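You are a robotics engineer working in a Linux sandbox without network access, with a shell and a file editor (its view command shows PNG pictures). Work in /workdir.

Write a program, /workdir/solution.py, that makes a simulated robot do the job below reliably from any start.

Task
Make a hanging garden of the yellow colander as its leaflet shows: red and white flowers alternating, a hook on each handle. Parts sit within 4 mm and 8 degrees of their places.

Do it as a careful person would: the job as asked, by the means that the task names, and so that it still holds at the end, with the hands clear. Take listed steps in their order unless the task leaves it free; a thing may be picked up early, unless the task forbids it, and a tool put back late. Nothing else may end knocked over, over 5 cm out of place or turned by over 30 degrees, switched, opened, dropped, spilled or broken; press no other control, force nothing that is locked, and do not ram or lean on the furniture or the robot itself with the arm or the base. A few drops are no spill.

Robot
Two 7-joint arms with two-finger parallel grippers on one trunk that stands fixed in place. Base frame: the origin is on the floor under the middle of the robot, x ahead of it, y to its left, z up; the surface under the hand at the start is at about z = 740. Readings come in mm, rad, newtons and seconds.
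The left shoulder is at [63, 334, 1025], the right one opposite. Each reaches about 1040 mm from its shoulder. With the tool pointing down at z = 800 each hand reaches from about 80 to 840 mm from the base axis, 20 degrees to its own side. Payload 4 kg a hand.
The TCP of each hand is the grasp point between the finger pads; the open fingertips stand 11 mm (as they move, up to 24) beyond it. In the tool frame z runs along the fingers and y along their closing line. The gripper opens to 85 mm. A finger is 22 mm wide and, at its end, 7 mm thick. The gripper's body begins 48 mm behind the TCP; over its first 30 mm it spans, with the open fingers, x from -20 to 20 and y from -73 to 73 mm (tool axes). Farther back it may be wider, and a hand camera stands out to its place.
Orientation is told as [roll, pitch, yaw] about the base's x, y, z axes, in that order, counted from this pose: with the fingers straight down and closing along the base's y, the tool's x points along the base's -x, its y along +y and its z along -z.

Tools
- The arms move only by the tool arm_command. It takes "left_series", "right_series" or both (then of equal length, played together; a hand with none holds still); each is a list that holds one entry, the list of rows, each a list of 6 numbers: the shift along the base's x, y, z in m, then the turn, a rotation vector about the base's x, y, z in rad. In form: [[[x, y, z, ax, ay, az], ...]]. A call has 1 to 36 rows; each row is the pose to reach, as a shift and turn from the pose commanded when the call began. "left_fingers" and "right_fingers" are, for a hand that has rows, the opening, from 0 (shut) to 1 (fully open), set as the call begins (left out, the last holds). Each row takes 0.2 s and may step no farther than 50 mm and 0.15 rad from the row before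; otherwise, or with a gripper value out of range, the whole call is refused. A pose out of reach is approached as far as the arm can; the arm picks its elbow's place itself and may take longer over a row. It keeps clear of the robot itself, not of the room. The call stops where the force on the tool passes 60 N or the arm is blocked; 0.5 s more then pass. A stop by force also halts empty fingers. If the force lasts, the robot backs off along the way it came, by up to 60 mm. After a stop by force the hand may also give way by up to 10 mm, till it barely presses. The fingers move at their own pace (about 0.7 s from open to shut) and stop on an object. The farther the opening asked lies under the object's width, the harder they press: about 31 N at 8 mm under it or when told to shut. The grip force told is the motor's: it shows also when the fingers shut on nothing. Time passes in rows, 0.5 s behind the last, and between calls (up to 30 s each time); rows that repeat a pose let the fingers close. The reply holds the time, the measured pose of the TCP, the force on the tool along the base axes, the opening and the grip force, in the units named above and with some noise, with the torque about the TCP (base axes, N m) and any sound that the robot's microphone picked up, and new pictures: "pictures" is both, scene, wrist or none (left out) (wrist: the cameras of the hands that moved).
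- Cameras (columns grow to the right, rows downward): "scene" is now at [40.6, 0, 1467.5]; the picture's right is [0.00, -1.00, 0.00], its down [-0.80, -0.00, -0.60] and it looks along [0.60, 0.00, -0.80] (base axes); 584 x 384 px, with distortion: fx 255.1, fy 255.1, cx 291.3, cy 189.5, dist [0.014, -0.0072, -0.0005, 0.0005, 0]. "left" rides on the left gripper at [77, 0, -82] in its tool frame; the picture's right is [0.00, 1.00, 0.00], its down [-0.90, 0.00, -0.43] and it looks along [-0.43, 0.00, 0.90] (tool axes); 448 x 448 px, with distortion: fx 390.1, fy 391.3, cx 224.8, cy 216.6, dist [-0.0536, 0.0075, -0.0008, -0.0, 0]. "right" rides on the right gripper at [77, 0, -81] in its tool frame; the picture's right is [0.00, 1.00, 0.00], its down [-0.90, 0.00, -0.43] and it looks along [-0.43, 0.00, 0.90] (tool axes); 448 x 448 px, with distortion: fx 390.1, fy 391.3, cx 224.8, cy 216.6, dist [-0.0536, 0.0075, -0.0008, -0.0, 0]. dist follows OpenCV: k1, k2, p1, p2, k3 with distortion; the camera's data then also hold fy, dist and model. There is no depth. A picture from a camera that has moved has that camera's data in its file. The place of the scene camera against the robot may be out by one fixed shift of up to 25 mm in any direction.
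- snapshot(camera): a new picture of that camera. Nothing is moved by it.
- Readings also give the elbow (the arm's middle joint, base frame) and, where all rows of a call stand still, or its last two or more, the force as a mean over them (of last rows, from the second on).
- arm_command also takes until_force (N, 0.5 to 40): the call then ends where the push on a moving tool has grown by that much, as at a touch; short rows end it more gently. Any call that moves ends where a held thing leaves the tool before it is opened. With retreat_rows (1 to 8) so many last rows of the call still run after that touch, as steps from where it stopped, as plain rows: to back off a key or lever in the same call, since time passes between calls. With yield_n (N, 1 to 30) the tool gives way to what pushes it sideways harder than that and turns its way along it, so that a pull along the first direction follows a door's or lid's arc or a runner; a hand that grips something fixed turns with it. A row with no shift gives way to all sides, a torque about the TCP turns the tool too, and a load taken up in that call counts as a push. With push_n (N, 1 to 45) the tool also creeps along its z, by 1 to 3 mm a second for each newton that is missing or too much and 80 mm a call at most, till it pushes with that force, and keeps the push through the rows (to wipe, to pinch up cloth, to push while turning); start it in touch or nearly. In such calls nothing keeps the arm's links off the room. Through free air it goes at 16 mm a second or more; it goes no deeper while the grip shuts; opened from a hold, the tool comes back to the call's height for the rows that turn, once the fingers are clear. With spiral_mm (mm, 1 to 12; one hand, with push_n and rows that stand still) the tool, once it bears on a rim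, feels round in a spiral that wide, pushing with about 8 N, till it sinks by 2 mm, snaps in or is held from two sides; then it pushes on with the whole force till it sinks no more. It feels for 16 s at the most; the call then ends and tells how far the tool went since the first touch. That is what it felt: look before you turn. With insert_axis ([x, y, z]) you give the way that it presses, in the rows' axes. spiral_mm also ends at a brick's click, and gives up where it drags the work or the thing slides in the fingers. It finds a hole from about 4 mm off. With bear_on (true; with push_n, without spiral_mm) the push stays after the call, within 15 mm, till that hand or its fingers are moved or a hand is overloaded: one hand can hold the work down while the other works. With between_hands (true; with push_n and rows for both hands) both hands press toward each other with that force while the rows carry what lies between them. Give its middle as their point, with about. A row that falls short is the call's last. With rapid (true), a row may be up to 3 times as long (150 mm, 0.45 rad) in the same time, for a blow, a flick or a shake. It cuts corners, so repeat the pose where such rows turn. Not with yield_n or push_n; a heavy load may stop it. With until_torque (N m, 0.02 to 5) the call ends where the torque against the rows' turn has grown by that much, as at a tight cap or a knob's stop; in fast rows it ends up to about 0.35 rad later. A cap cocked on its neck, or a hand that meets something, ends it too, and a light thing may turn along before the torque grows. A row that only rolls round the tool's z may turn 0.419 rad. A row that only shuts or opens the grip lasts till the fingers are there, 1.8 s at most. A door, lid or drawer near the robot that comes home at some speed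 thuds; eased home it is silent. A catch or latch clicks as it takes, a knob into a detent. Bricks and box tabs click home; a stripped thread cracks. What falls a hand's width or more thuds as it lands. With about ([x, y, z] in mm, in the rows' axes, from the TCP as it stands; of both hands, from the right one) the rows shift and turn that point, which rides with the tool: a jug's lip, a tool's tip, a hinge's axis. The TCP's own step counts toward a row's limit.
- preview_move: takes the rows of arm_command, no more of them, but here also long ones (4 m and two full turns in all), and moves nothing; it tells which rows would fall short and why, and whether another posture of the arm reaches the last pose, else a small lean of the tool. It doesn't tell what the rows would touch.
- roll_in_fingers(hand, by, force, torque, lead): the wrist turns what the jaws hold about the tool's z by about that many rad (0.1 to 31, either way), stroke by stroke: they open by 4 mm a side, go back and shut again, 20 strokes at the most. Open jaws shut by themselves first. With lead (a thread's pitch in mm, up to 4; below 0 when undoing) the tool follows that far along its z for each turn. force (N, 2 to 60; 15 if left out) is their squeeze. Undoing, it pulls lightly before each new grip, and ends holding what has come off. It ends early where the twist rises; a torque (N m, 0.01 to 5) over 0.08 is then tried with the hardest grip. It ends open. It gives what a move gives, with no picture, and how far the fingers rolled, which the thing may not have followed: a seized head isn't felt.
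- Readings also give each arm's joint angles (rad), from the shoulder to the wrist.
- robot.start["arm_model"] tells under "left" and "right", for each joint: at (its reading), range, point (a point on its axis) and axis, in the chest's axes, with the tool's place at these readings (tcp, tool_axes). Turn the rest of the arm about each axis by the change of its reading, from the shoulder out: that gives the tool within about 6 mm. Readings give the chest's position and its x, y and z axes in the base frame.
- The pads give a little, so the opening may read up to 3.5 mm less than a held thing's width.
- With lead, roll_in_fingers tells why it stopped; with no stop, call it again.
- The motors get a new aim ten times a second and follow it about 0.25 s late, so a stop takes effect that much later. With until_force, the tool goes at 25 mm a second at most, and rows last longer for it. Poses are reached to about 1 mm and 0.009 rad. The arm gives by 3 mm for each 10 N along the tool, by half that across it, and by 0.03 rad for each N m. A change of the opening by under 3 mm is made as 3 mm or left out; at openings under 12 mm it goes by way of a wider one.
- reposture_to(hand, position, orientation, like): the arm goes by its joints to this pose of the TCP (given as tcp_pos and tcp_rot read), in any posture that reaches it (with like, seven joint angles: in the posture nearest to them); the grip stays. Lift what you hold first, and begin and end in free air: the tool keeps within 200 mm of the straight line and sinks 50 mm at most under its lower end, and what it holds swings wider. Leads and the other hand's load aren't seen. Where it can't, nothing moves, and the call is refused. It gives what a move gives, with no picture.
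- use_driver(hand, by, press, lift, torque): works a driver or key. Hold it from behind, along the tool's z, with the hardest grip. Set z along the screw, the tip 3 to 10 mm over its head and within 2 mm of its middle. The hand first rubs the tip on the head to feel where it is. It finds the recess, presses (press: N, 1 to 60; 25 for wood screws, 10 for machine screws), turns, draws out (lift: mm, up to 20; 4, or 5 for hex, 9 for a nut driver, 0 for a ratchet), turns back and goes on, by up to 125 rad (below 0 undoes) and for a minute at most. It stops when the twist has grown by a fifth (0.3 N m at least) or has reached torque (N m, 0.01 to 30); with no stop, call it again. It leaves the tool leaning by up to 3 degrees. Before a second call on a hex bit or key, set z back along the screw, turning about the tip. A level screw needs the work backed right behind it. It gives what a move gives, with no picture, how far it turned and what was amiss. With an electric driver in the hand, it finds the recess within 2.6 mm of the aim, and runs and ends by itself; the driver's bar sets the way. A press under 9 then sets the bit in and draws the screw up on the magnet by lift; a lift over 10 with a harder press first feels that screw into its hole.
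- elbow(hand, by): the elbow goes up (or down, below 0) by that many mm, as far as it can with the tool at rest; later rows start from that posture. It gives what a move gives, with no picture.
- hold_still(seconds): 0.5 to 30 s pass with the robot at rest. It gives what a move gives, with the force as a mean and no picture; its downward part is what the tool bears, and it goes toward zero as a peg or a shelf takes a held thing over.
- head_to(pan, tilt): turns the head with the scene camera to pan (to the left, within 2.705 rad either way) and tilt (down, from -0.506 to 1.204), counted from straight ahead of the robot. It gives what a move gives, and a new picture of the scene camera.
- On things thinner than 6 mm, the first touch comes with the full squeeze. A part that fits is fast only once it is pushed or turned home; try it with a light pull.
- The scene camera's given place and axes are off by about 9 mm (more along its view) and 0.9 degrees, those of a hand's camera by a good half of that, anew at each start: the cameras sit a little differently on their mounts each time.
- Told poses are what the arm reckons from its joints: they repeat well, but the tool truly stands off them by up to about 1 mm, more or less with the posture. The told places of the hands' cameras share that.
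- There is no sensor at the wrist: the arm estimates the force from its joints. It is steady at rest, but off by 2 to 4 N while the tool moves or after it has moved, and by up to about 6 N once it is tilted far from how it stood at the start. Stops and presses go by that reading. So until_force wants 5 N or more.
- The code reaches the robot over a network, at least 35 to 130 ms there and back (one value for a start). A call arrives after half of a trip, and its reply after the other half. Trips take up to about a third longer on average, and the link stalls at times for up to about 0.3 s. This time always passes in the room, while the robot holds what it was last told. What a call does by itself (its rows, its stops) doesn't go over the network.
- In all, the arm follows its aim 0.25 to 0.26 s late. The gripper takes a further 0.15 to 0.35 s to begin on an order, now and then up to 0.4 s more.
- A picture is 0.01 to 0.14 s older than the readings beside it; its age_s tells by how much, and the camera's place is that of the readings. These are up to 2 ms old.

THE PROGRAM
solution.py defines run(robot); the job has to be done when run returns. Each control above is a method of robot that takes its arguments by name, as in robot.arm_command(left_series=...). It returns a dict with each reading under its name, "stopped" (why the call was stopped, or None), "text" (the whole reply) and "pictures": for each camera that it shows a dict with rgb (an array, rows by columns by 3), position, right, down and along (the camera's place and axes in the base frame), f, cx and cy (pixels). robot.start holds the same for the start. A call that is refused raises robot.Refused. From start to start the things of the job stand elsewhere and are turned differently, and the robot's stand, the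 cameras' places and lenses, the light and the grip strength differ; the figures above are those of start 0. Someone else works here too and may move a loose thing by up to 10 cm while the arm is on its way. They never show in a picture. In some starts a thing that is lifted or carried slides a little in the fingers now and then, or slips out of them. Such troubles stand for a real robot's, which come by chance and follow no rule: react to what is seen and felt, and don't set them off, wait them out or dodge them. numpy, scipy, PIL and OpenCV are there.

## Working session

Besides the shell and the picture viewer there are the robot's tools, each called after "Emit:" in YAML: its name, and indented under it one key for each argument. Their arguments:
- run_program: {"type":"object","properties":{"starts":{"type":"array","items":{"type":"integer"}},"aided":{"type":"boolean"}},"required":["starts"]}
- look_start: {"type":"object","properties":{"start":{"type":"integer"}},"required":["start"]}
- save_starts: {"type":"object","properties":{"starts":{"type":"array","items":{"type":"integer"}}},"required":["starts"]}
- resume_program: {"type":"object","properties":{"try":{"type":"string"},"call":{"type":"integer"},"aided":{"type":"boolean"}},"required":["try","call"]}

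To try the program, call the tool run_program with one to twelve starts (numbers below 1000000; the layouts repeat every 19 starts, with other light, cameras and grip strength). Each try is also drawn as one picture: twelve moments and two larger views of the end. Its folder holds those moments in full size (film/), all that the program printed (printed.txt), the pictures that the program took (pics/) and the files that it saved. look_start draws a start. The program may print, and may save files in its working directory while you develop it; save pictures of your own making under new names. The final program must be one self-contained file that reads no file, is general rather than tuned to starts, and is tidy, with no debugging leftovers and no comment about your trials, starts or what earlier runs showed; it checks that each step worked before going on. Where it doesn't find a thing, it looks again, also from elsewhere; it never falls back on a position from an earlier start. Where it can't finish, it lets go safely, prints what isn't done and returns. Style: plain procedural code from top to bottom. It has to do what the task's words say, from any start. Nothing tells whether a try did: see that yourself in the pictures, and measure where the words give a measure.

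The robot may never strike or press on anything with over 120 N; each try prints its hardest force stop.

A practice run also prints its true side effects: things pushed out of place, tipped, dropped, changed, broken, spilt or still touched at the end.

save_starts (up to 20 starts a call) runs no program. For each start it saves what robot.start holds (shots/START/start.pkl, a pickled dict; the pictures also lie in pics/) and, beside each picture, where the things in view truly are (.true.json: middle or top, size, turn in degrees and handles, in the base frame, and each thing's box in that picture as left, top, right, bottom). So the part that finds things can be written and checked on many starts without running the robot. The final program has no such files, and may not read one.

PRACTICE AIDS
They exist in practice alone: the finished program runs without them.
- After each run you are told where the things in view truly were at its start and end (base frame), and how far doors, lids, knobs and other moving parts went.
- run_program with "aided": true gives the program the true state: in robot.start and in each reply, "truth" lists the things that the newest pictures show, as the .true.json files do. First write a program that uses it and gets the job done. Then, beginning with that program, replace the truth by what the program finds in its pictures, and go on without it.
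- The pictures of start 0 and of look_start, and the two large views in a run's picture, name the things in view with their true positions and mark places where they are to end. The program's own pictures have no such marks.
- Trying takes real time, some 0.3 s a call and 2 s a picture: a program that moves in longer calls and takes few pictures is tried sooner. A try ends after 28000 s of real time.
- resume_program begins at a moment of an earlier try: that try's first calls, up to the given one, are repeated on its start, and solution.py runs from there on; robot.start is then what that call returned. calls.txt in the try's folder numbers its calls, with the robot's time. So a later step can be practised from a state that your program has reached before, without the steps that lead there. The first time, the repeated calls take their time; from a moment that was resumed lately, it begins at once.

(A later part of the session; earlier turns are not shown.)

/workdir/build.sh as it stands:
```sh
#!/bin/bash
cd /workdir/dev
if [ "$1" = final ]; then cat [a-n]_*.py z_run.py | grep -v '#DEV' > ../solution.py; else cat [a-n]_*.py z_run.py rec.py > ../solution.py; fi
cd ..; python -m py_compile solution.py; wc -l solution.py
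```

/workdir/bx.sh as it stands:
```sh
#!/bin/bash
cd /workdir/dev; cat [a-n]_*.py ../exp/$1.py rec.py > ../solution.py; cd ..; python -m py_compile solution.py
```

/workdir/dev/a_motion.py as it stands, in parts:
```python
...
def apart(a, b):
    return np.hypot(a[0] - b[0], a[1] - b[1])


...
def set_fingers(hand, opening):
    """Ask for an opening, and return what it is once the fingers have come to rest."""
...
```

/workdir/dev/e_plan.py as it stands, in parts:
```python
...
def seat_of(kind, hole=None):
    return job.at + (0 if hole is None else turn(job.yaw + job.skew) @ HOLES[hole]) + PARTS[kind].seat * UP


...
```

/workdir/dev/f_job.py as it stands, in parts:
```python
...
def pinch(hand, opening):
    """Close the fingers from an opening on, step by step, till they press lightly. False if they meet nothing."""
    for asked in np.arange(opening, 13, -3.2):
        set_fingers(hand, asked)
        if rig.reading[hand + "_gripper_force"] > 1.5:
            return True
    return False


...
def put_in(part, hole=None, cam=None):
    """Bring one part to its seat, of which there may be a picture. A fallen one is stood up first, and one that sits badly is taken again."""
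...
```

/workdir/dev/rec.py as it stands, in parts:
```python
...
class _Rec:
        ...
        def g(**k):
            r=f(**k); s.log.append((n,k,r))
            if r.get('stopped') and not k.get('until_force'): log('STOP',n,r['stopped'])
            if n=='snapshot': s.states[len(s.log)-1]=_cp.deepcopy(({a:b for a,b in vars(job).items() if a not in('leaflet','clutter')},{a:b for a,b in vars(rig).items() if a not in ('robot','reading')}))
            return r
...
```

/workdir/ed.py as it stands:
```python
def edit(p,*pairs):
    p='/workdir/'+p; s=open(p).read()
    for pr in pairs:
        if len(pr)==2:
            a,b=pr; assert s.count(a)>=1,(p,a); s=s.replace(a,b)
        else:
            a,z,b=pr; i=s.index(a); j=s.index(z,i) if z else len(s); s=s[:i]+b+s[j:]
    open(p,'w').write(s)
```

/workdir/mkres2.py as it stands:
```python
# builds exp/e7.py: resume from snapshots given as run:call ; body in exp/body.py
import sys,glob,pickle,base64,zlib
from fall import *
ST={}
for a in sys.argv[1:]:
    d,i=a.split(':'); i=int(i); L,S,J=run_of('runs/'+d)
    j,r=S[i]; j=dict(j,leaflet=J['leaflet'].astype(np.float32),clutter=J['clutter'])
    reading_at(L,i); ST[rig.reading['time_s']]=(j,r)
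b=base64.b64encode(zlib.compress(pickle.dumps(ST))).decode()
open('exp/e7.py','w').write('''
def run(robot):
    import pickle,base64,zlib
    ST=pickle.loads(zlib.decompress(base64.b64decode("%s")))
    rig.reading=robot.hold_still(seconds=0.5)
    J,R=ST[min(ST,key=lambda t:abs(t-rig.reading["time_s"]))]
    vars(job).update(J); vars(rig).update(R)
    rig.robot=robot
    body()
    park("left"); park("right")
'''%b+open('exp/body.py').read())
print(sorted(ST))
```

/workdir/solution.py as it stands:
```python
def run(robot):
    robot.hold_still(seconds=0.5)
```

```bash
cd /workdir; python - <<E
from ed import edit
edit('dev/f_job.py',('''    for asked in np.arange(opening, 13, -3.2):
        set_fingers(hand, asked)
        if rig.reading[hand + "_gripper_force"] > 1.5:
            return True
    return False
''','''    for asked in np.arange(opening, 13, -3.5):
        set_fingers(hand, asked)
        if rig.reading[hand + "_gripper_force"] > 0.6:
            return True
    return False
'''))
E
cat > exp/body.py <<E

def body():
    holes = sorted(range(6), key=lambda hole: -apart(seat_of("pot", hole), SHOULDER["right"]))
    steps=[(k,None) for k in ("pad","disc","cup")]+[("pot",h) for h in holes]+[(("red","white")[h%2],h) for h in holes]+[("stopper",None)]
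    for s in steps:
        if s not in job.done:
            put_in(*s); break
E
python mkres2.py 037_start61:514; ./bx.sh e7
```

```text
[836.1]
```

Emit:
resume_program:
  try: "037_start61"
  call: 514

```text
start 61: the program ran to its end; ended at 1043 s after 100 calls; force stops 0; side effects: none; picture: runs/045_start61/film.png
truly, at the start (base frame, mm): yellow colander middle [503.0, 137.0, 805.0], turned -179.0 degrees; blue cup stopper middle [867.0, 507.0, 756.0], turned 99.0 degrees; cork pot disc middle [482.0, 464.0, 751.0], turned 138.0 degrees; clay watering cup middle [895.0, 424.0, 780.0], turned 180.0 degrees; round drain pad middle [737.0, 363.0, 750.0], turned -17.0 degrees; white flower plug middle [725.0, -354.0, 788.0], turned -50.0 degrees; red flower plug middle [557.0, -187.0, 788.0], turned -177.0 degrees; little clay pot middle [433.0, -306.0, 767.0], turned -142.0 degrees; white flower plug middle [537.0, -299.0, 788.0], turned -84.0 degrees; little clay pot middle [526.0, -416.0, 767.0], turned -167.0 degrees; red flower plug middle [676.0, -83.0, 788.0], turned -119.0 degrees; little clay pot middle [644.0, -219.0, 767.0], turned -94.0 degrees; large steel hook middle [758.0, -135.0, 770.0], turned -95.0 degrees; little clay pot middle [716.0, 44.0, 767.0], turned 17.0 degrees; red flower plug middle [872.0, -149.0, 788.0], turned 175.0 degrees; little clay pot middle [620.0, -320.0, 767.0], turned 151.0 degrees
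truly, at the end (base frame, mm): yellow colander middle [503.0, 137.0, 805.0], turned -179.0 degrees; blue cup stopper middle [867.0, 507.0, 756.0], turned 99.0 degrees; cork pot disc middle [503.0, 138.0, 875.0], turned 121.0 degrees; clay watering cup middle [503.0, 137.0, 864.0], turned -170.0 degrees; white flower plug middle [502.0, 215.0, 882.0], turned -20.0 degrees; red flower plug middle [436.0, 175.0, 882.0], turned 154.0 degrees; little clay pot middle [504.0, 60.0, 857.0], turned -62.0 degrees; white flower plug middle [437.0, 98.0, 882.0], turned 174.0 degrees; little clay pot middle [438.0, 99.0, 857.0], turned -114.0 degrees; red flower plug middle [570.0, 178.0, 882.0], turned -109.0 degrees; little clay pot middle [571.0, 99.0, 857.0], turned -146.0 degrees; large steel hook middle [758.0, -135.0, 770.0], turned -95.0 degrees; little clay pot middle [569.0, 178.0, 857.0], turned 88.0 degrees; red flower plug middle [504.0, 61.0, 882.0], turned -125.0 degrees; little clay pot middle [435.0, 175.0, 857.0], turned 131.0 degrees; little clay pot middle [501.0, 214.0, 857.0], turned -138.0 degrees
```

```bash
cd /workdir; cut -c1-200 runs/045_start61/log.txt; cat dev/g_hooks.py
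```

```text
6   looked (left, 502.47, 137.44, -0.41, 0.44) ()
8   looked (left, 470, 150, 0, 0.44) ()
10   looked (left, 300, 200, -1.20, 0.30) ()
13   looked (left, 640, 300, -0.70, 0.44) ()
18   looked (right, 430, -70, 0, 0.44) ((lying white, [506.5 13.2], 0.45))
18 FETCH white ((merit, -20.55), (hand, right), (pose, ([526.3 -10.7 765.3], 1.92, 0.60)), (opening, 72.00), (width, 62.27))
23   reached [0.2 0.2 -0.3] None
30 STOP arm_command stopped in row 5 (right hand): the held thing left the tool; the commanded pose is now the measured one
32 STOP arm_command stopped in row 5 (right hand): the held thing left the tool; the commanded pose is now the measured one
33   grip 31.90 2.40
35   lay down [540.0 -92.0 765.3] 0.52 0.60
38   held 1917 2455 
40   laid [-0.1 0.3 0.2] None
46   looked (right, 540.00, -92.00, 0.46, 0.44) ((lying white, [565.4 -75.3], 0.47))
46 lying white 3 [565.4 -75.3] right [35.0 0.0] -0.25 1.13 25.73 19.85 945.20
51   seen ([-0.3 -0.3 0.0], 0.40)
53   close [-0.9 -0.6 0.0] 0.45 
57   grip 41.00 1.50 [-0.6 -0.3 -0.2]
59   lay down [570.0 -92.0 788.9] 0.52 1.13
63   held 6769 7181 
65   laid [0.5 0.3 -0.7] None
71   looked (right, 570.00, -92.00, 0.44, 0.44) ((white, [574.4 -89.1], 0.71))
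71 white 3 [574.4 -89.1] right [50.0 30.0] 0.30 0.30 25.13 44.04 1000.20
76   seen ([0.2 -0.8 0.0], 0.50)
78   close [-0.7 0.9 0.0] 0.44 
81 STOP arm_command stopped in row 5 (right hand): the held thing left the tool; the commanded pose is now the measured one
82   grip 44.50 0.80 [0.1 0.7 -0.6]
87   held 3686 3778 
87   garden [0.1 -0.1] 0.43 0.33
91   held 3649 3778 
91   garden [0.1 0.1] 0.09 0.22
93   down [-0.4 -0.0 -0.6] None (0.30, 1.40, 0.70)
97   garden [-0.1 0.1] -0.24 0.30
97   seated [0.3 0.7 0.0] 0.00 0.51 0.11 

# ---------------------------------------------------------------- hooks: where they are, and how to hold them

def half_hook(radius):
    """A curve round one loop and down to the middle of the hook."""
    arc = np.array([(radius * np.cos(angle), 0, radius * np.sin(angle)) for angle in np.linspace(-0.1, np.pi + 0.73, 21)])
    return np.vstack([arc, arc[-1] + np.outer(np.arange(1, 6) / 5, (7.45, 0, -8.33))])


def hook_grip(heading, lean, width, aside, depth):
    """A hook's pose in the tool's frame, given the hand's attitude in the hook's frame."""
    return SimpleNamespace(foot=np.array([aside, 0, fingertip(width) - depth]), axes=tool_axes(heading, lean).T,
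                           width=width, lean=lean)


# A hook's frame lies at the centre of the loop that is held, with x toward that loop's tip and z away from the
# other loop. It is hung with the back of the loop pinched, which leaves the eye free. Where it stands too far
# off for that, or lies flat, the fingers span the loop instead, and the other hand takes it over.
HOOK = np.array([half_hook(10), -half_hook(10) - 30 * UP])
HOOK_TOP = np.array([half_hook(radius) for radius in (10, 8, 12)])
HOOK_EDGES = np.array([end * (half_hook(radius) + 15 * UP) for radius in (8, 12) for end in (1, -1)])
OTHER_END = np.diag([-1.0, 1.0, -1.0])
PINCHES = [hook_grip(np.arccos(side), side * lean, 4, side * 15.5, 4) for side in (1, -1) for lean in np.arange(-1.4, 0.61, 0.1)]
SPANS = [hook_grip(side * np.pi / 2, lean, 24, 0, depth) for side in (1, -1)
         for lean, depth in ((1.3, 7), (np.pi / 2, 2.3), (-np.pi / 2, 2.3))]
LEANS = np.arange(-2.1, 2.11, 0.1)
PARTS["hook"] = SimpleNamespace(part="hook", radius=40, jaws=(24, 42, 15), fallen=SimpleNamespace(body=HOOK.reshape(-1, 3)))


def holding(grip, loop, axes):
    """The pose of a hand that has a hook in a grip, when the hook has a given pose."""
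    tool = axes @ grip.axes.T
    return (loop - tool @ grip.foot, *attitude_of(tool))


def merit_of(hand, pose, points, lift, opening=22):
    return best_attitude(hand, lambda h, t: pose[0], [pose[1:]], points, opening, lift)[0]


def on_handle(side, outside=0.0, above=0.0):
    """The pose of an upright hook whose loop is centred on a handle's bar, or stands off from there."""
    out = job.yaw + side * np.pi
    return job.at + (136.6 + outside) * level(out) + (126 + above) * UP, turn(out + np.pi)


def hanging_merits(hand, grips, side):
    points, (bar, axes) = obstacles(), on_handle(side)
    points = points[(points[:, 2] > bar[2] + 14) | (np.linalg.norm((points - bar)[:, :2], axis=1) > 70)]
    return np.array([merit_of(hand, holding(grip, bar, axes), points, 45)
                     if grip.width < 10 and reaches(hand, *holding(grip, *on_handle(side, 22, 60))) else -np.inf for grip in grips])


def plan_hook(hooks, side):
    """The hook, hand and grip that suit both the hook's place and the handle, or at least its place."""
    plans, points = [], obstacles(job.block)
    for hand in SHOULDER:
        for grip, hanging in zip(PINCHES + SPANS, hanging_merits(hand, PINCHES + SPANS, side)):
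            for hook in hooks:
                pos, heading, lean = pose = holding(grip, hook.at, hook.axes)
                lowest = pos[2] - fingertip(grip.width) * np.cos(lean) - 11 * abs(np.sin(lean))
                if abs((hook.axes @ grip.axes[1])[2]) < 0.1 and lowest > hook.floor:
                    merit = merit_of(hand, pose, points, 35, grip.width + 18)
                    plans += [(merit + max(hanging, -5) - 5 * abs(lean), hook, hand, grip)] * int(merit > 0)
    if not plans:
        raise RuntimeError("no hook was found within reach")
    return max(plans, key=lambda plan: plan[0])[1:]


def top_agreement(cam, curves, slack):
    """How well a picture shows a hook's top, both as a marked wire and by its two edges."""
    return (wire_agreement(cam, curves[:, :1], slack) + agreement(cam, curves[:, 1:], 0.7 * slack)) / 2


def hooks_in_block(cam, block):
    """The hooks that a picture from the side shows in the block's slots, upright or tipped over."""
    hooks, tips = [], np.arange(-1.2, 1.21, 0.1)
    outline = standing(PARTS["block"].outline, np.array([(*block.at[:2], block.yaw)]), rig.table)[0]
    for pivot in block.at + 15 * UP + np.outer([32.5, -32.5], level(block.yaw)):
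        turns = Rotation.from_euler("ZY", lattice([block.yaw, block.yaw + np.pi], tips))
        curves = posed(HOOK_TOP + 30 * UP, np.tile(pivot, (len(turns), 1)), turns.as_rotvec())
        best, fits = top_agreement(cam, curves, 2.0).reshape(2, -1).argmax(1), []
        for axes in turns.as_matrix().reshape(2, -1, 3, 3)[[0, 1, 0, 1], [*best, len(tips) // 2, len(tips) // 2]]:
            along = level(bearing(axes[:, 0]))
            fits.append(fit_pose(cam, HOOK_TOP, pivot + 30 * axes[:, 2], axes, pivot,
                                 [shift(0.3 * along), twist(0.02 * along), twist(0.03 * axes[:, 1])], 0.8, top_agreement))
        place, axes, score = max(fits, key=lambda fit: fit[2] + 0.1 * fit[1][2, 2])
        heading, tip, _ = Rotation.from_matrix(axes).as_euler("ZYX")
        log('  slot', (place - pivot) @ turn(heading), tip, [f[2] for f in fits], true('hook', pivot + 30 * UP))  #DEV
        if score > 0.21 + 0.1 * abs(tip):
            axes = Rotation.from_euler("ZY", [block.yaw + np.pi * (np.cos(heading - block.yaw) < 0), tip]).as_matrix()
            loop = place - axes[:, 1] * ((place - pivot) @ axes[:, 1])
            hooks.append(SimpleNamespace(at=loop, axes=axes, floor=rig.table + 27, marks=outline - loop))
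    return hooks


def read_block(leans):
    """Look at the block from the side, at the best of some leans, and return the hooks in it."""
    for least in (0.38, 0.3, 0.22, 0.15):
        look_for("block", job.block.at if job.block else job.at)
        if not loose("block"):
            break
        block = job.block = loose("block")[0]
        target, points, choices = block.at + 35 * UP, obstacles(), []
        for hand, lean in [(hand, lean) for hand in SHOULDER for lean in leans]:
            heading = outward(hand, target) + wrap(block.yaw + np.pi / 2 - outward(hand, target), np.pi)
            pos = target - tool_axes(heading, lean) @ (CAMERA_AT + CAMERA_ALONG * 230)
            choices.append((merit_of(hand, (pos, heading, lean), points, 100, 85) + 20 * lean, hand, heading, lean))
        _, hand, heading, lean = max(choices)
        cam = mark_wires(view(hand, target, 230, heading - outward(hand, target), lean))
        place, axes, score = fit_pose(cam, PARTS["block"].outline, block.at, turn(block.yaw), block.at,
                                      [shift((2, 0, 0)), shift((0, 2, 0)), twist(0.02 * UP)], 1.8)
        log('  block', hand, lean, place - block.at, score)  #DEV
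        if score > least:
            block.at, block.yaw = place, bearing(axes[:, 0])
            return hooks_in_block(cam, block)
        forget(block)
    return []


def hook_lying(cam):
    """What looks most like a hook flat on the table, as its middle, its axes and a score."""
    pixels = np.argwhere(cam.edges.any(2) & ~silhouettes(cam, [job.leaflet, colander_surface()]))[:, ::-1]
    spots = np.unique(np.round(unproject(cam, np.vstack([pixels, [[224, 224]]]), rig.table + 2) / 3), axis=0) * (3, 3, 0) + (rig.table + 2) * UP
    spots = np.vstack([spots[(np.abs(spots[:, 0] - 600) < 360) & (spots[:, 1] > rig.wall + 15) & (spots[:, 1] < job.at[1] + 420)], job.at])
    turns = Rotation.from_euler("ZX", lattice(np.arange(0, np.pi, 0.17), [np.pi / 2, -np.pi / 2])).as_matrix()
    starts = [spots[agreement(cam, spots[:, None, None] + (HOOK[:, ::2] + 15 * UP) @ axes.T, 1.5).argmax()] for axes in turns]
    return max((fit_pose(cam, HOOK_EDGES, start, axes, start, [shift((1, 0, 0)), shift((0, 1, 0)), twist(0.04 * UP)], 1.0)
                for start, axes in zip(starts, turns)), key=lambda fit: fit[2])


def find_hooks():
    """The hooks in the block, or else one that has fallen on the table, once for each of its loops."""
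    hooks = read_block((1.3, 1.15, 1.0, 0.8)) or read_block((0.9, 0.75))
    around = [("right", *(job.at + 200 * level(angle))[:2], 0, LOOK_DOWN) for angle in AROUND[::9]]
    for stop in sorted(around + SURVEY + CORNERS, key=lambda stop: apart(stop[1:], job.lost_at)):
        if hooks:
            break
        middle, axes, score = hook_lying(survey(*stop))
        log('  flat hook', middle, score, true('hook', middle))  #DEV
        if score > 0.25:
            middle, axes, score = hook_lying(view(stop[0], middle, 380))
            log('  closer', middle, score, true('hook', middle))  #DEV
        hooks = [SimpleNamespace(at=middle + 15 * end[:, 2], axes=end, floor=rig.table - 2, marks=(HOOK_EDGES - 15 * UP) @ end.T)
                 for end in (axes, axes @ OTHER_END) if score > 0.4]
    return hooks


def grip_hook(hand, grip):
    """Shut the fingers on a hook. If they have it, it becomes the load."""
    width = set_fingers(hand, max(grip.width - 9, 0))
    log('  hook grip', width)  #DEV
    if not 0.8 * grip.width - 1.2 < width < grip.width + 3:
        set_fingers(hand, grip.width + 18)
        return False
    job.load = SimpleNamespace(kind="hook", hand=hand, foot=grip.foot, axes=grip.axes, width=width)
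    return True


def take_hook(hook, hand, grip):
    """Grip a hook where it stands or lies, and lift it."""
    goal, heading, lean = holding(grip, hook.at, hook.axes)
    if cross(hand, goal, heading, lean) or move_exactly(hand, within_reach(hand, goal + 50 * UP, heading, lean), heading, lean):
        return
    place, _, score = fit_pose(snapshot(hand), hook.marks, hook.at, np.eye(3), hook.at,
                               [shift((1, 0, 0)), shift((0, 1, 0)), twist(0.01 * UP)], 1.0)
    log('  close', place - hook.at, score)  #DEV
    if score < 0.22:
        return
    goal = goal + place - hook.at
    set_fingers(hand, grip.width + 18)
    if not move(hand, goal + 25 * UP, heading, lean, until_force=8):
        move_exactly(hand, goal + 25 * UP, heading, lean)
        move(hand, goal, heading, lean, step=5, until_force=8)
        log('  lift', tool_frame(hand)[0] - goal, rig.reading["stopped"])  #DEV
        if tool_frame(hand)[0][2] < goal[2] + 3:
            grip_hook(hand, grip)
    move(hand, goal + 35 * UP, step=8)


# ---------------------------------------------------------------- hooks: from hand to hand, and onto a handle

def hook_held():
    if job.load and rig.reading[job.load.hand + "_opening"] < job.load.width - 2:
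        log('  LOST hook')  #DEV
        job.load, job.lost_at = None, tool_frame(job.load.hand)[0]
    return job.load is not None


def meeting_places():
    """Points above the table, beside the colander."""
    places = lattice([-220, 220, -150, 150], [480, 400], [340, 270])[:, [1, 0, 2]] + (0, job.at[1], rig.table)
    return places[(places[:, 1] > -340) & (places[:, 1] < 420)]


def plan_showing():
    """Poses in which one hand holds the hook flat to the other's camera, if it can be with no garden behind it."""
    load, points = job.load, obstacles()
    hand, side = load.hand, np.sign(SHOULDER[load.hand][1])
    views = [(loop, side * facing) for facing in (np.pi / 2, 1.2, 1.95, 0.8) for loop in meeting_places()]
    for loop, facing in sorted(views, key=lambda view: apart(view[0] + 300 * level(view[1]), job.at) < 260):
        looking = loop - 15 * UP - tool_axes(facing, 1.45) @ (CAMERA_AT + CAMERA_ALONG * 170), facing, 1.45
        if all(merit_of(OTHER[hand], backed(looking, back), points, 0, 85) > 15 for back in (90, 0)):
            choices = [(axes[2, 2] - 0.2 * abs(lean - 0.2) - 0.2 * abs(wrap(heading + 0.8 * side)), holding(load, loop, axes))
                       for heading in facing + AROUND[::9] for lean in LEANS for axes in [tool_axes(heading, lean) @ load.axes]
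                       if abs(axes[:, 1] @ level(facing)) > 0.98 and abs(axes[2, 2]) > 0.7]
            for _, showing in sorted(choices, key=lambda choice: -choice[0]):
                if merit_of(hand, showing, points, 75) > 15:
                    return showing, looking
    raise RuntimeError("the hook cannot be shown to the other hand")


def measure_hook():
    """Show the hook to the other hand's camera, and measure how it sits in the fingers."""
    load, ((pos, *attitude), looking) = job.load, plan_showing()
    hand, other = load.hand, OTHER[load.hand]
    log('  showing', pos, attitude, looking)  #DEV
    if cross(hand, pos + 75 * UP, *attitude, 15, 70) or move(hand, pos + 75 * UP, *attitude) or not hook_held():
        return
    rig.out.add(other)
    set_fingers(other, 85)
    if not (swing(other, *backed(looking, 90)) or move(other, *looking, settle=3)):
        behind = snapshot(other)
        move(hand, pos, *attitude, step=20, settle=3)
        cam, (pos, tool) = mark_wires(snapshot(other), behind), tool_frame(hand)
        loop, axes = pos + tool @ load.foot, tool @ load.axes
        fits = [fit_pose(cam, HOOK, loop, axes @ turn(flip), loop - 15 * axes[:, 2],
                         [shift(2.5 * axes[:, 0]), shift(2.5 * axes[:, 2]), twist(0.08 * axes[:, 1])], 2.0, wire_agreement)
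                for flip in (0, np.pi)]
        place, turned, score = max(fits, key=lambda fit: fit[2])
        log('  shown', (place - loop) @ axes, np.degrees(Rotation.from_matrix(axes.T @ turned).as_rotvec()), [f[2] for f in fits], true('hook', loop - 15 * axes[:, 2] - 27 * UP))  #DEV
        if score > 0.25:
            load.foot, load.axes = (place - pos) @ tool, tool.T @ turned
    back_off(other, 90)


def plan_meeting(side):
    """The grip in which the other hand takes over the hook by its free loop, and the poses of both hands."""
    load, taker, points = job.load, OTHER[job.load.hand], obstacles()
    giver = np.vstack([lattice(np.linspace(x0, x1, 5), np.linspace(-y, y, 7), np.linspace(z0, z1, 7))
                       for x0, x1, y, z0, z1 in hand_boxes(load.width)])
    giver = ((giver - load.foot) @ load.axes + 30 * UP) @ OTHER_END
    rooms = np.array([gap_to_hand(giver @ grip.axes.T + grip.foot, 22) for grip in PINCHES])
    merits = np.maximum(hanging_merits(taker, PINCHES, side), 0) + np.minimum(rooms, 14) - [5 * abs(grip.lean) for grip in PINCHES]
    upright = [axes for axes in (tool_axes(heading, lean) @ load.axes for heading in AROUND for lean in LEANS) if abs(axes[2, 1]) < 0.055]
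    for grip in [PINCHES[k] for k in np.argsort(-merits) if rooms[k] > 6]:
        def ease(axes):
            """High where each hand comes from its own side, not from below, and with its camera up."""
            tools = {load.hand: axes @ load.axes.T, taker: axes @ OTHER_END @ grip.axes.T}
            return (tools["right"][1, 2] - tools["left"][1, 2] - 2 * max(tools["right"][2, 2], tools["left"][2, 2], -0.2)
                    + 0.1 * (tools["right"][2, 0] + tools["left"][2, 0]))

        for axes, loop in [(axes, loop) for axes in sorted(upright, key=ease)[:-25:-1] if ease(axes) > 0.1 for loop in meeting_places()]:
            poses = {load.hand: holding(load, loop, axes), taker: holding(grip, loop - 30 * axes[:, 2], axes @ OTHER_END)}
            if all(merit_of(hand, backed(pose, back), points, 0) > 19 for hand, pose in poses.items() for back in (70, 0)):
                log('hand over', ease(axes), grip.lean, grip.foot, poses['left'], poses['right'])  #DEV
                return grip, poses
    raise RuntimeError("the hook cannot be passed to the other hand")


def hand_over(side):
    giver, taker, width = job.load.hand, OTHER[job.load.hand], job.load.width
    grip, poses = plan_meeting(side)
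    park(taker)
    set_fingers(taker, 22)
    if swing(giver, *poses[giver]) or move_exactly(giver, *poses[giver]) or not hook_held():
        return
    rig.out.add(taker)
    if not (swing(taker, *backed(poses[taker], 70)) or move_exactly(taker, *backed(poses[taker], 25), step=15)):
        move(taker, *poses[taker], step=6, until_force=8)
        log('  met', tool_frame(taker)[0] - poses[taker][0], tool_frame(giver)[0] - poses[giver][0], rig.reading["stopped"])  #DEV
        if np.linalg.norm(tool_frame(taker)[0] - poses[taker][0]) < 3 and grip_hook(taker, grip):
            log('  both', rig.reading["left_contact_force"], rig.reading["right_contact_force"])  #DEV
            set_fingers(giver, width + 18)
    back_off(OTHER[job.load.hand], 70)


def find_handle(cam, side):
    """Shift the colander's place so that a handle lies where a picture shows it. False if it shows none."""
    curves = np.vstack([handle_edges()[:6], RIM[::4] @ turn(-np.pi / 4).T]) @ turn(side * np.pi).T
    place, _, score = fit_pose(cam, curves, job.at, turn(job.yaw), job.at, [shift((1.5, 0, 0)), shift((0, 1.5, 0))], 1.2)
    log('  handle', place - job.at, score, true('colander', place))  #DEV
    job.at = place if score > 0.35 else job.at
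    return score > 0.35


def look_at_handle(side):
    """Carry the hook to where the hand's camera sees a handle past the fingers. False if it is not seen there."""
    load = job.load
    high, *attitude = holding(load, *on_handle(side, 0, 125))
    sight, along = on_handle(side)[0] - high - tool_axes(*attitude) @ CAMERA_AT, tool_axes(*attitude) @ CAMERA_ALONG
    pos = within_reach(load.hand, high + (sight - along * sight[2] / min(along[2], -0.6)) * (1, 1, 0), *attitude)
    stopped = cross(load.hand, pos, *attitude, 15, 70) or move(load.hand, pos, *attitude, settle=3)
    return not stopped and find_handle(snapshot(load.hand), side)


def hang(side):
    """Carry the hook to a handle, thread its loop over the bar and let go. False if it did not get there."""
    load, hand = job.load, job.load.hand
    if not look_at_handle(side) and hook_held():
        refind_colander(OTHER[hand])
        look_at_handle(side)
    if not hook_held():
        return False
    for above in (125, 60, 45):
        pos, *attitude = holding(load, *on_handle(side, 22, above))
        if move(hand, within_reach(hand, pos, *attitude), *attitude, step=20):
            return False
    find_handle(snapshot(hand), side)
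    way = [(22, 28), (13.2, 17.8), (3.9, 7.3), (np.clip(16.5 - abs(load.foot[0]), 0.5, 3), -1)]
    move_exactly(hand, *holding(load, *on_handle(side, *way[0])), step=8)
    for k, offset in enumerate(way[1:]):
        if (move(hand, *holding(load, *on_handle(side, *offset)), step=4, until_force=6) and k < 2) or not hook_held():
            log('  BLOCKED', k, rig.reading[hand + "_contact_force"])  #DEV
            for offset in way[k::-1] + [(22, 45)]:
                move(hand, *holding(load, *on_handle(side, *offset)), step=6)
            return False
        log('  in', rig.reading["stopped"], rig.reading[hand + "_contact_force"])  #DEV
    job.load = None
    return True


def hook_on_handle(cam, side):
    """How far from the middle of a handle a picture shows a hook, or None if it shows none."""
    find_handle(mark_wires(cam), side)
    loop, axes = on_handle(side, 0, -4.25)
    place, _, score = fit_pose(cam, HOOK[:1], loop, axes, loop, [shift(3 * axes[:, 1]), twist(0.05 * UP)], 1.5, wire_agreement)
    log('  hung', (place - loop) @ axes, score, true('hook', loop - 42 * UP))  #DEV
    return apart(place, loop) if score > 0.22 else None


def hook_hangs(side):
    """Whether a look from above, from one side or another, shows a hook on a handle."""
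    bar = on_handle(side)[0]
    hand = min(SHOULDER, key=lambda hand: apart(SHOULDER[hand], bar))
    return any(hook_on_handle(view(hand, bar, 260, spin), side) is not None for spin in (0.0, 1.0, -1.0))


def leave_hook(side, grip):
    """Let go of a hung hook and look at it, sliding it to the handle's middle if need be. False if it is not there."""
    for _ in range(3):
        set_fingers(grip.hand, 18)
        move(grip.hand, *holding(grip, *on_handle(side, 1, 45)), step=10)
        set_fingers(grip.hand, 85)
        off = hook_on_handle(snapshot(grip.hand), side)
        if off is None or off < 2.2:
            break
        set_fingers(grip.hand, 2 * off + 18)
        move(grip.hand, *holding(grip, *on_handle(side, 1, -2)), step=8, until_force=6)
        set_fingers(grip.hand, 0)
    return off is not None or hook_hangs(side)


def hang_hook(side):
    """Bring a hook to one handle, passing it from hand to hand where one grip does not serve all the way."""
    job.lost_at = on_handle(side)[0]
    for _ in range(12):
        if not hook_held():
            for hand in SHOULDER:
                if rig.reading[hand + "_opening"] < 60:
                    set_fingers(hand, 85)
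            plan = plan_hook(find_hooks(), side)
            log('hook', side, plan[1], plan[2].lean, plan[2].foot, rig.reading["time_s"])  #DEV
            take_hook(*plan)
            if not job.load:
                job.failures.append((plan[1], *holding(plan[2], plan[0].at, plan[0].axes)))
        if hook_held():
            measure_hook()
        if hook_held():
            grip = job.load
            if hanging_merits(grip.hand, [grip], side)[0] < 3:
                hand_over(side)
            elif hang(side) and leave_hook(side, grip):
                job.hung.append(side)
                return
    raise RuntimeError("a hook could not be hung")
```

```bash
cd /workdir; cat dev/b_camera.py dev/c_colander.py dev/rec.py
```

```text
# ---------------------------------------------------------------- cameras

def camera_of(picture, mount):
    """A picture with its camera's place, corrected by the measured error of the mount."""
    axes = Rotation.from_matrix(np.array([picture["right"], picture["down"], picture["along"]]).T).as_matrix()
    lens = np.array([[picture["f"], 0, picture["cx"]], [0, picture["fy"], picture["cy"]], [0, 0, 1.0]])
    return SimpleNamespace(at=picture["position"] + axes @ mount[:3], lens=lens, picture=picture,
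                           axes=axes @ Rotation.from_rotvec(mount[3:]).as_matrix(),
                           dist=np.array(picture["dist"], float), rgb=picture["rgb"])


def snapshot(hand):
    return develop(rig.robot.snapshot(camera=hand)["pictures"][hand], hand)


def develop(picture, hand):
    """A hand camera's picture with its brightness, its tint against the table's grey, and its edges."""
    cam = camera_of(picture, rig.mount[hand])
    cam.hand = hand
    smooth = cv2.GaussianBlur(cam.rgb.astype(np.float32), (0, 0), 1.0) + 8
    cam.bright = smooth.mean(2)
    cam.tint = (np.log(smooth[..., [0, 2]] / smooth[..., [1]]) - rig.grey[hand]).astype(np.float32)
    dx, dy = (cv2.Sobel(np.sqrt(smooth), -1, *order) * 100 for order in ((1, 0), (0, 1)))
    on_edge = cv2.Canny(dx.astype(np.int16), dy.astype(np.int16), 110, 170, L2gradient=True) > 0
    doubled = on_edge * np.minimum(np.hypot(dx, dy).max(2) / 300, 1) * np.exp(1j * np.angle(((dx + 1j * dy) ** 2).sum(2)))
    cam.edges = np.dstack([doubled.real, doubled.imag]).astype(np.float32)
    return cam


def project(cam, points):
    local = (np.asarray(points, float) - cam.at) @ cam.axes
    x, y = np.moveaxis(np.clip(local[..., :2] / np.maximum(local[..., 2:], 1.0), -1.6, 1.6), -1, 0)
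    k1, k2, p1, p2, k3 = cam.dist
    r2 = x * x + y * y
    gain = 1 + r2 * (k1 + r2 * (k2 + r2 * k3))
    bent = np.stack([x * gain + 2 * p1 * x * y + p2 * (r2 + 2 * x * x),
                     y * gain + 2 * p2 * x * y + p1 * (r2 + 2 * y * y)], -1)
    return bent * np.diag(cam.lens)[:2] + cam.lens[:2, 2]


def unproject(cam, pixels, height):
    """Where the rays of pixels reach a height."""
    flat = cv2.undistortPoints(np.asarray(pixels, float).reshape(-1, 1, 2), cam.lens, cam.dist).reshape(-1, 2)
    rays = np.c_[flat, np.ones(len(flat))] @ cam.axes.T
    return cam.at + rays * ((height - cam.at[2]) / np.minimum(rays[:, 2], -0.05))[:, None]


def sample(image, pixels):
    count = pixels.size // 2
    grid = np.resize(pixels.astype(np.float32), (count // 1024 + 1, 1024, 2))
    values = cv2.remap(image.astype(np.float32), grid, None, cv2.INTER_LINEAR, borderMode=cv2.BORDER_CONSTANT)
    return values.reshape(grid.size // 2, -1)[:count].reshape(pixels.shape[:-1] + image.shape[2:])


def blobs(mask, least=1):
    """Masks of the connected parts of a mask, the largest first."""
    count, labels, stats, _ = cv2.connectedComponentsWithStats(mask.astype(np.uint8))
    order = sorted(range(1, count), key=lambda i: -stats[i, 4])
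    return [labels == i for i in order if stats[i, 4] >= least]


def middle_of(mask):
    return np.argwhere(mask).mean(0)[::-1]


def ring(radius, height, centre=(0.0, 0.0), count=24):
    angles = np.arange(count) * 2 * np.pi / count
    return np.c_[centre[0] + radius * np.cos(angles), centre[1] + radius * np.sin(angles), np.full(count, height)]


def lines(corners, count=12):
    return np.array([np.linspace(a, b, count + 2)[1:-1] for a, b in zip(corners, corners[1:])])


def lattice(*ranges):
    return np.stack(np.meshgrid(*ranges, indexing="ij"), -1).reshape(-1, len(ranges))


def posed(curves, places, turns):
    """Copies of some curves at several places, each turned by its rotation vector."""
    turned = curves.reshape(-1, 3) @ Rotation.from_rotvec(turns).as_matrix().transpose(0, 2, 1)
    return (turned + places[:, None]).reshape((-1,) + curves.shape)


def agreement(cam, curves, slack):
    """For each set of curves, the share that runs along edges of the picture, give or take some mm."""
    pixels = project(cam, curves)
    blur = max(0.8, slack * cam.lens[0, 0] / np.linalg.norm(curves.reshape(-1, 3).mean(0) - cam.at))
    field = cv2.GaussianBlur(cam.edges, (0, 0), blur) * blur * 2.3
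    field /= np.maximum(1, np.linalg.norm(field, axis=2, keepdims=True))
    dx, dy = np.moveaxis(np.gradient(pixels, axis=-2), -1, 0)
    seen = sample(field, pixels)
    return ((seen[..., 0] * (dy * dy - dx * dx) - seen[..., 1] * 2 * dx * dy) / (dx * dx + dy * dy + 1e-9)).mean((-1, -2))


def mark_wires(cam, behind=None):
    """Mark what differs from a picture of the background, or else from its own surroundings."""
    behind = cv2.medianBlur(cam.rgb, 23) if behind is None else behind.rgb
    change = np.log((cv2.GaussianBlur(cam.rgb, (0, 0), 0.8) + 30.0) / (cv2.GaussianBlur(behind, (0, 0), 0.8) + 30.0))
    cam.wires = np.clip(np.linalg.norm(change - np.median(change, (0, 1)), axis=2) / 0.19 - 0.3, 0, 1).astype(np.float32)
    return cam


def wire_agreement(cam, curves, slack):
    """For each set of curves, how well they follow a marked wire that is free on both its sides."""
    scale = cam.lens[0, 0] / np.linalg.norm(curves.reshape(-1, 3).mean(0) - cam.at)
    field, pixels = cv2.GaussianBlur(cam.wires, (0, 0), max(slack, 0.7) * scale), project(cam, curves)
    across = np.gradient(pixels, axis=-2)[..., ::-1] * (1, -1)
    across *= (3.4 + slack) * scale / (np.linalg.norm(across, axis=-1, keepdims=True) + 1e-9)
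    return (sample(field, pixels) - (sample(field, pixels + across) + sample(field, pixels - across)) / 2).mean((-1, -2))


def fit_edges(cams, curves_at, start, steps, slack, measure=agreement):
    """Search ever finer grids of parameters for the curves that lie best on the pictures' edges."""
    best, offsets = np.array(start, float), lattice(*[np.arange(-2, 3)] * len(start)) * steps
    while True:
        scores = np.mean([measure(cam, curves_at(best + offsets), max(slack, 0.45)) for cam in cams], 0)
        best = best + offsets[scores.argmax()]
        if slack < 0.15:
            return best, scores.max()
        offsets, slack = offsets * 0.55, slack * 0.55


def fit_pose(cam, curves, place, axes, pivot, freedoms, slack, measure=agreement):
    """Fit a thing's pose by steps along some freedoms, each a shift and a turn about a pivot."""
    def poses_at(steps):
        motion = steps @ np.array(freedoms)
        turns = Rotation.from_rotvec(motion[:, 3:])
        return pivot + turns.apply(place - pivot) + motion[:, :3], (turns * Rotation.from_matrix(axes)).as_rotvec()

    steps, score = fit_edges([cam], lambda p: posed(curves, *poses_at(p)), np.zeros(len(freedoms)), 1, slack, measure)
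    places, turns = poses_at(steps[None])
    return places[0], Rotation.from_rotvec(turns[0]).as_matrix(), score


def shift(vector):
    return np.append(vector, np.zeros(3))


def twist(vector):
    return np.append(np.zeros(3), vector)

# ---------------------------------------------------------------- the colander, and the hand cameras' mounts

RIM = np.vstack([ring(121.2, 130.8, count=96), ring(118.1, 129.3, count=96)]).reshape(8, 24, 3)


def drain_holes():
    """The holes of the colander, with x along its handles and z from the table."""
    half = [(72.2, 6.5, 51.4), (75.3, 17.6, 55.7), (81.8, 6.4, 60.5), (81.7, 23.9, 63.8), (88.3, 12.7, 68.8),
            (89.9, 23.9, 74.0), (95.3, 6.4, 77.8), (97.3, 17.6, 83.5), (101.6, 6.5, 89.3)]
    cluster = np.array([(89.2, 0.0, 68.8)] + [(x, side * y, z) for x, y, z in half for side in (1, -1)])
    bottom = ([np.zeros(3)] + [12.8 * level(k * np.pi / 3) for k in range(6)]
              + [25.3 * level(0.2596 + k * np.pi / 6) for k in range(12)])
    return np.vstack([np.array(bottom) + 29.6 * UP] + [cluster @ turn(0.1526 + k * np.pi / 3).T for k in range(6)])


def dark_dots(cam):
    bright = cv2.GaussianBlur(cam.rgb[..., :2].astype(np.float32).mean(2), (0, 0), 0.8)
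    around = cv2.morphologyEx(bright, cv2.MORPH_CLOSE, cv2.getStructuringElement(cv2.MORPH_ELLIPSE, (19, 19)))
    depth = (around - bright) / np.maximum(around, 50)
    count, labels, stats, _ = cv2.connectedComponentsWithStats(((depth > 0.18) & (around > 70)).astype(np.uint8))
    dots = [i for i in range(1, count) if 4 <= stats[i, 4] <= 220 and max(stats[i, 2:4]) <= 18
            and stats[i, 4] > 0.45 * stats[i, 2] * stats[i, 3]]
    return np.array(ndimage.center_of_mass(np.clip(depth - 0.12, 0, 0.25), labels, dots)).reshape(-1, 2)[:, ::-1]


def vote_for_colander(cam, dots, holes, heights):
    """The place and yaw at which most drain holes fall on dark dots."""
    best, cell = (0, None), 2.5
    for foot in rig.table + np.array(heights):
        seen = np.array([unproject(cam, dots, foot + z)[:, :2] for z in holes[:, 2]])
        for yaw in np.arange(0, np.pi / 3, 0.03):
            origins = (seen - (holes @ turn(yaw).T)[:, None, :2]).reshape(-1, 2)
            corner = np.median(seen[0], axis=0) - 40 * cell
            cells = np.clip((origins - corner) // cell, -4, 83).astype(int) + 4
            votes = np.bincount(cells @ [88, 1], minlength=88 * 88).reshape(88, 88)[1:-1, 1:-1]
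            votes = cv2.GaussianBlur(votes.astype(np.float32), (0, 0), 0.8)
            if votes.max() > best[0]:
                peak = corner + (np.array(np.unravel_index(votes.argmax(), votes.shape)) - 2.5) * cell
                best = (votes.max(), np.array([*peak, foot, 0.0, 0.0, yaw]))
    return best[1]


def spot_colander():
    """Rough place of the largest yellow thing in the head camera."""
    for pan, tilt in ((0.0, 0.95), (0.4, 0.85), (-0.4, 0.85)):
        cam = camera_of(rig.robot.head_to(pan=pan, tilt=tilt)["pictures"]["scene"], np.zeros(6))
        red, green, blue = np.moveaxis(cam.rgb.astype(float), -1, 0)
        yellow = (green > 1.35 * blue + 12) & (green > 0.78 * red) & (red > 0.85 * green)
        for blob in blobs(yellow, least=800)[:1]:
            return unproject(cam, [middle_of(blob)], rig.table + 105)[0] - 105 * UP
    raise RuntimeError("the colander was not found")


def match_holes(cam, dots, pose):
    """Pair drain holes with dark dots, from a rough pose of the colander on."""
    def pixels_at(p):
        return project(cam, drain_holes() @ Rotation.from_euler("xyz", p[3:]).as_matrix().T + p[:3])

    for limit in (7.0, 4.0, 2.5, 1.5):
        gaps, closest = cKDTree(dots).query(pixels_at(pose))
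        good = gaps < limit
        if good.sum() >= 8:
            pose = least_squares(lambda p: (pixels_at(p)[good] - dots[closest[good]]).ravel(), pose,
                                 loss="soft_l1", x_scale="jac").x
    return drain_holes()[good], dots[closest[good]], pose


def fit_drain_holes(cams, mount, known=None):
    """The colander's place and yaw from its holes, or None. With no pose known, the camera's mount is fitted too."""
    free, pairs, start = known is None, [], None
    for cam in cams:
        dots = dark_dots(cam)
        if len(dots) < (50 if free else 10):
            continue
        pose = vote_for_colander(cam, dots, drain_holes(), np.arange(-24, 25, 8) if free else [0])
        pose[5] = pose[5] if start is None else start[3] + wrap(pose[5] - start[3], np.pi / 3)
        holes, seen, fitted = max((match_holes(cam, dots, rough) for rough in ([pose] if free else [known, pose])),
                                  key=lambda match: len(match[0]))
        if len(holes) >= max(50 if free else 10, 0.4 * len(dots)):
            pairs.append((cam.picture, holes, seen))
            start = (pose if free else fitted)[[0, 1, 2, 5]] if start is None else start
    if len(pairs) < (4 if free else 1):
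        return None

    def misses(p):
        """The misses in pixels, and the errors of the mount and of the arm's pose in each picture by their usual sizes."""
        errors = p[4:].reshape(-1, 6)
        mounts = errors[0] + errors[1:] if free else [mount]
        return np.concatenate([(project(camera_of(picture, error), points @ turn(p[3]).T + p[:3]) - dots).ravel()
                               for (picture, points, dots), error in zip(pairs, mounts)]
                              + [np.ravel(errors[:1] * np.repeat([0.04, 30], 3)), np.ravel(errors[1:] * np.repeat([0.4, 150], 3)),
                                 [0 if free else 2 * (p[2] - rig.table)]])

    fit = least_squares(misses, np.append(start, np.zeros(6 * (len(pairs) + 1) * free)), x_scale="jac")
    return (fit.x[:3], fit.x[3], fit.x[4:10]) if fit.fun.std() < 1.5 and np.abs(fit.x[10:]).max(initial=0) < 4 else None


def calibrate(hand):
    """Measure a hand camera's mount and grey on the colander. Returns the colander's place, yaw and pictures."""
    for _ in range(4):
        park("left")
        park("right")
        middle = spot_colander() + 30 * UP
        side = np.sign(SHOULDER[hand][1])
        cams = [view(hand, middle, distance, side * spin, lean) for distance, spin, lean in
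                ((400, 0, 0.44), (290, -1.4, 0.44), (270, -0.5, 0.05), (290, 0, 0.8), (270, 0.6, 0.1), (290, 1.5, 0.44))]
        fit = fit_drain_holes(cams, np.zeros(6))
        if fit:
            colours = np.vstack([cam.rgb[:290:4, ::4].reshape(-1, 3) for cam in cams]) + 8.0
            tints = np.log(colours[:, [0, 2]] / colours[:, [1]])
            rig.grey[hand] = np.median(tints[(np.abs(tints).max(1) < 0.35) & (colours.max(1) < 230)], 0)
            rig.mount[hand] = fit[2]
            return fit[0], fit[1], [develop(cam.picture, hand) for cam in cams]
    raise RuntimeError("the colander could not be measured")


def handle_edges():
    """Both edges of the bar and the legs of each handle, as seen from above."""
    curves = []
    for leg in ([(140.4, 24), (139, 29.5), (135.5, 34), (130, 38), (124, 40.3), (119, 41.7)],
                [(132.8, 23), (132, 25.5), (130.2, 28), (126.5, 31.3), (123, 33.3), (120, 34.7)]):
        bend = np.c_[lines(np.array(leg), 5).reshape(-1, 2)[:24], np.full(24, 126.0)]
        curves += [bend, bend * (1, -1, 1), lines(bend[:1] * [(1, 1, 1), (1, -1, 1)], 24)[0]]
    return np.vstack([curves, curves @ turn(np.pi).T])


def measure_colander():
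    """Calibrate both hands, and find the table's height and the colander with its handles."""
    first = calibrate("right")[0]
    place, yaw, cams = calibrate("left")
    rig.table = (first[2] + place[2]) / 2
    poses = np.array([(*place[:2], yaw + k * np.pi / 3) for k in range(3)])
    scores = sum(agreement(cam, standing(handle_edges(), poses, rig.table), 1.5) for cam in cams)
    job.at, job.yaw = np.array([*place[:2], rig.table]), poses[scores.argmax(), 2]
    log('colander', job.at, np.degrees(job.yaw), scores)  #DEV


# ---- development recorder
import pickle as _pk, traceback as _tb, copy as _cp
_LOG=[]
def _fmt(v):
    if isinstance(v,(float,np.floating)): return '%.2f'%v
    if isinstance(v,np.ndarray): return '['+' '.join('%.1f'%x for x in v.ravel())+']'
    if isinstance(v,(list,tuple)): return '('+', '.join(_fmt(x) for x in v)+')'
    if isinstance(v,SimpleNamespace): return _fmt([(k,x) for k,x in vars(v).items()])
    return str(v)
def log(*a): _LOG.append('%d '%(len(REC.log)-1)+' '.join(_fmt(x) for x in a))
_NAMES={'pad':'drain pad','disc':'cork','cup':'watering cup','pot':'little clay pot','stopper':'stopper','red':'red fl','white':'white fl','hook':'steel hook','colander':'colander'}
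def true(kind,foot,fresh=False):
    T=[r['truth'] for n,k,r in REC.log if r.get('truth')]
    if not T: return ''
    T=[t for t in T[-1] if _NAMES[kind] in t['name']]
    if not T: return 'T none'
    t=min(T,key=lambda t:np.linalg.norm(np.array(t['centre'])-foot-[0,0,t['size'][2]/2]))
    if fresh: return 'C%s tilt %d'%(_fmt(np.array(t['centre'])-foot-PARTS[kind].height/2*UP),t['tilt'])
    return 'T%s yaw %.0f tilt %d'%(_fmt(np.array([*t['centre'][:2],t['foot_top_z'][0]])-foot),t['yaw'],t['tilt'])
class _Rec:
    def __init__(s,robot):
        s._r=robot; s.start=robot.start; s.Refused=robot.Refused; s.log=[('start',{},robot.start)]; s.states={}
    def __getattr__(s,n):
        f=getattr(s._r,n)
        def g(**k):
            r=f(**k); s.log.append((n,k,r))
            if r.get('stopped') and not k.get('until_force'): log('STOP',n,r['stopped'])
            if n=='snapshot': s.states[len(s.log)-1]=_cp.deepcopy(({a:b for a,b in vars(job).items() if a not in('leaflet','clutter')},{a:b for a,b in vars(rig).items() if a not in ('robot','reading')}))
            return r
        return g
_run=run
def run(robot):
    global REC
    REC=_Rec(robot)
    try: _run(REC)
    except Exception: print(_tb.format_exc()[-700:])
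    finally:
        _pk.dump(REC.log,open('log.pkl','wb')); open('log.txt','w').write('\n'.join(_LOG)+'\n')
        _pk.dump((REC.states,vars(job)),open('states.pkl','wb'))
```

```bash
cd /workdir; cp -r dev dev_bak_045; ./build.sh final; cat > lint.py <<'E'
import ast,sys,re
src=open('solution.py').read(); tree=ast.parse(src)
loads={n.id for n in ast.walk(tree) if isinstance(n,ast.Name) and isinstance(n.ctx,ast.Load)}
top=set()
for n in tree.body:
    if isinstance(n,ast.FunctionDef):
        top.add(n.name)
        if n.name not in loads and n.name!='run': print('unused function',n.name)
    if isinstance(n,ast.Assign):
        for t in n.targets:
            for m in ast.walk(t):
                if isinstance(m,ast.Name) and isinstance(m.ctx,ast.Store):
                    top.add(m.id)
                    if m.id not in loads: print('unused const',m.id)
    if isinstance(n,(ast.Import,ast.ImportFrom)):
        for a in n.names:
            top.add(a.asname or a.name)
            if (a.asname or a.name) not in loads: print('unused import',a.name)
import builtins
for f in tree.body:
    if isinstance(f,ast.FunctionDef):
        st={n.id for n in ast.walk(f) if isinstance(n,ast.Name) and isinstance(n.ctx,ast.Store)}|{a.arg for g in ast.walk(f) if isinstance(g,(ast.FunctionDef,ast.Lambda)) for a in g.args.args+([g.args.vararg] if g.args.vararg else [])+([g.args.kwarg] if g.args.kwarg else [])}
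        st|={g.name for g in ast.walk(f) if isinstance(g,ast.FunctionDef) and g is not f}|{g.name for g in ast.walk(f) if isinstance(g,ast.ExceptHandler) and g.name}
        ld={n.id for n in ast.walk(f) if isinstance(n,ast.Name) and isinstance(n.ctx,ast.Load)}
        if st-ld-{'_'}: print(f.name,'unused',st-ld-{'_'})
        if st&top: print(f.name,'shadows',st&top)
        if ld-st-top-set(dir(builtins)): print(f.name,'UNDEFINED',ld-st-top-set(dir(builtins)))
L=src.split('\n')
print('long',[(i+1,len(l)) for i,l in enumerate(L) if len(l)>int(sys.argv[1])])
E
python lint.py 130
```

```text
1768 solution.py
fit_stray unused {'score'}
clearance shadows {'lift'}
best_attitude shadows {'lift'}
free_spot unused {'t'}
cross shadows {'hang'}
merit_of unused {'h', 't'}
merit_of shadows {'lift'}
plan_hook unused {'heading'}
plan_showing shadows {'view'}
run shadows {'missing'}
long [(543, 142), (563, 132), (580, 142), (587, 135), (720, 132), (739, 131), (801, 132), (1254, 153), (1255, 142), (1315, 142), (1406, 132), (1477, 144), (1478, 139), (1589, 131), (1590, 138), (1598, 137)]
```

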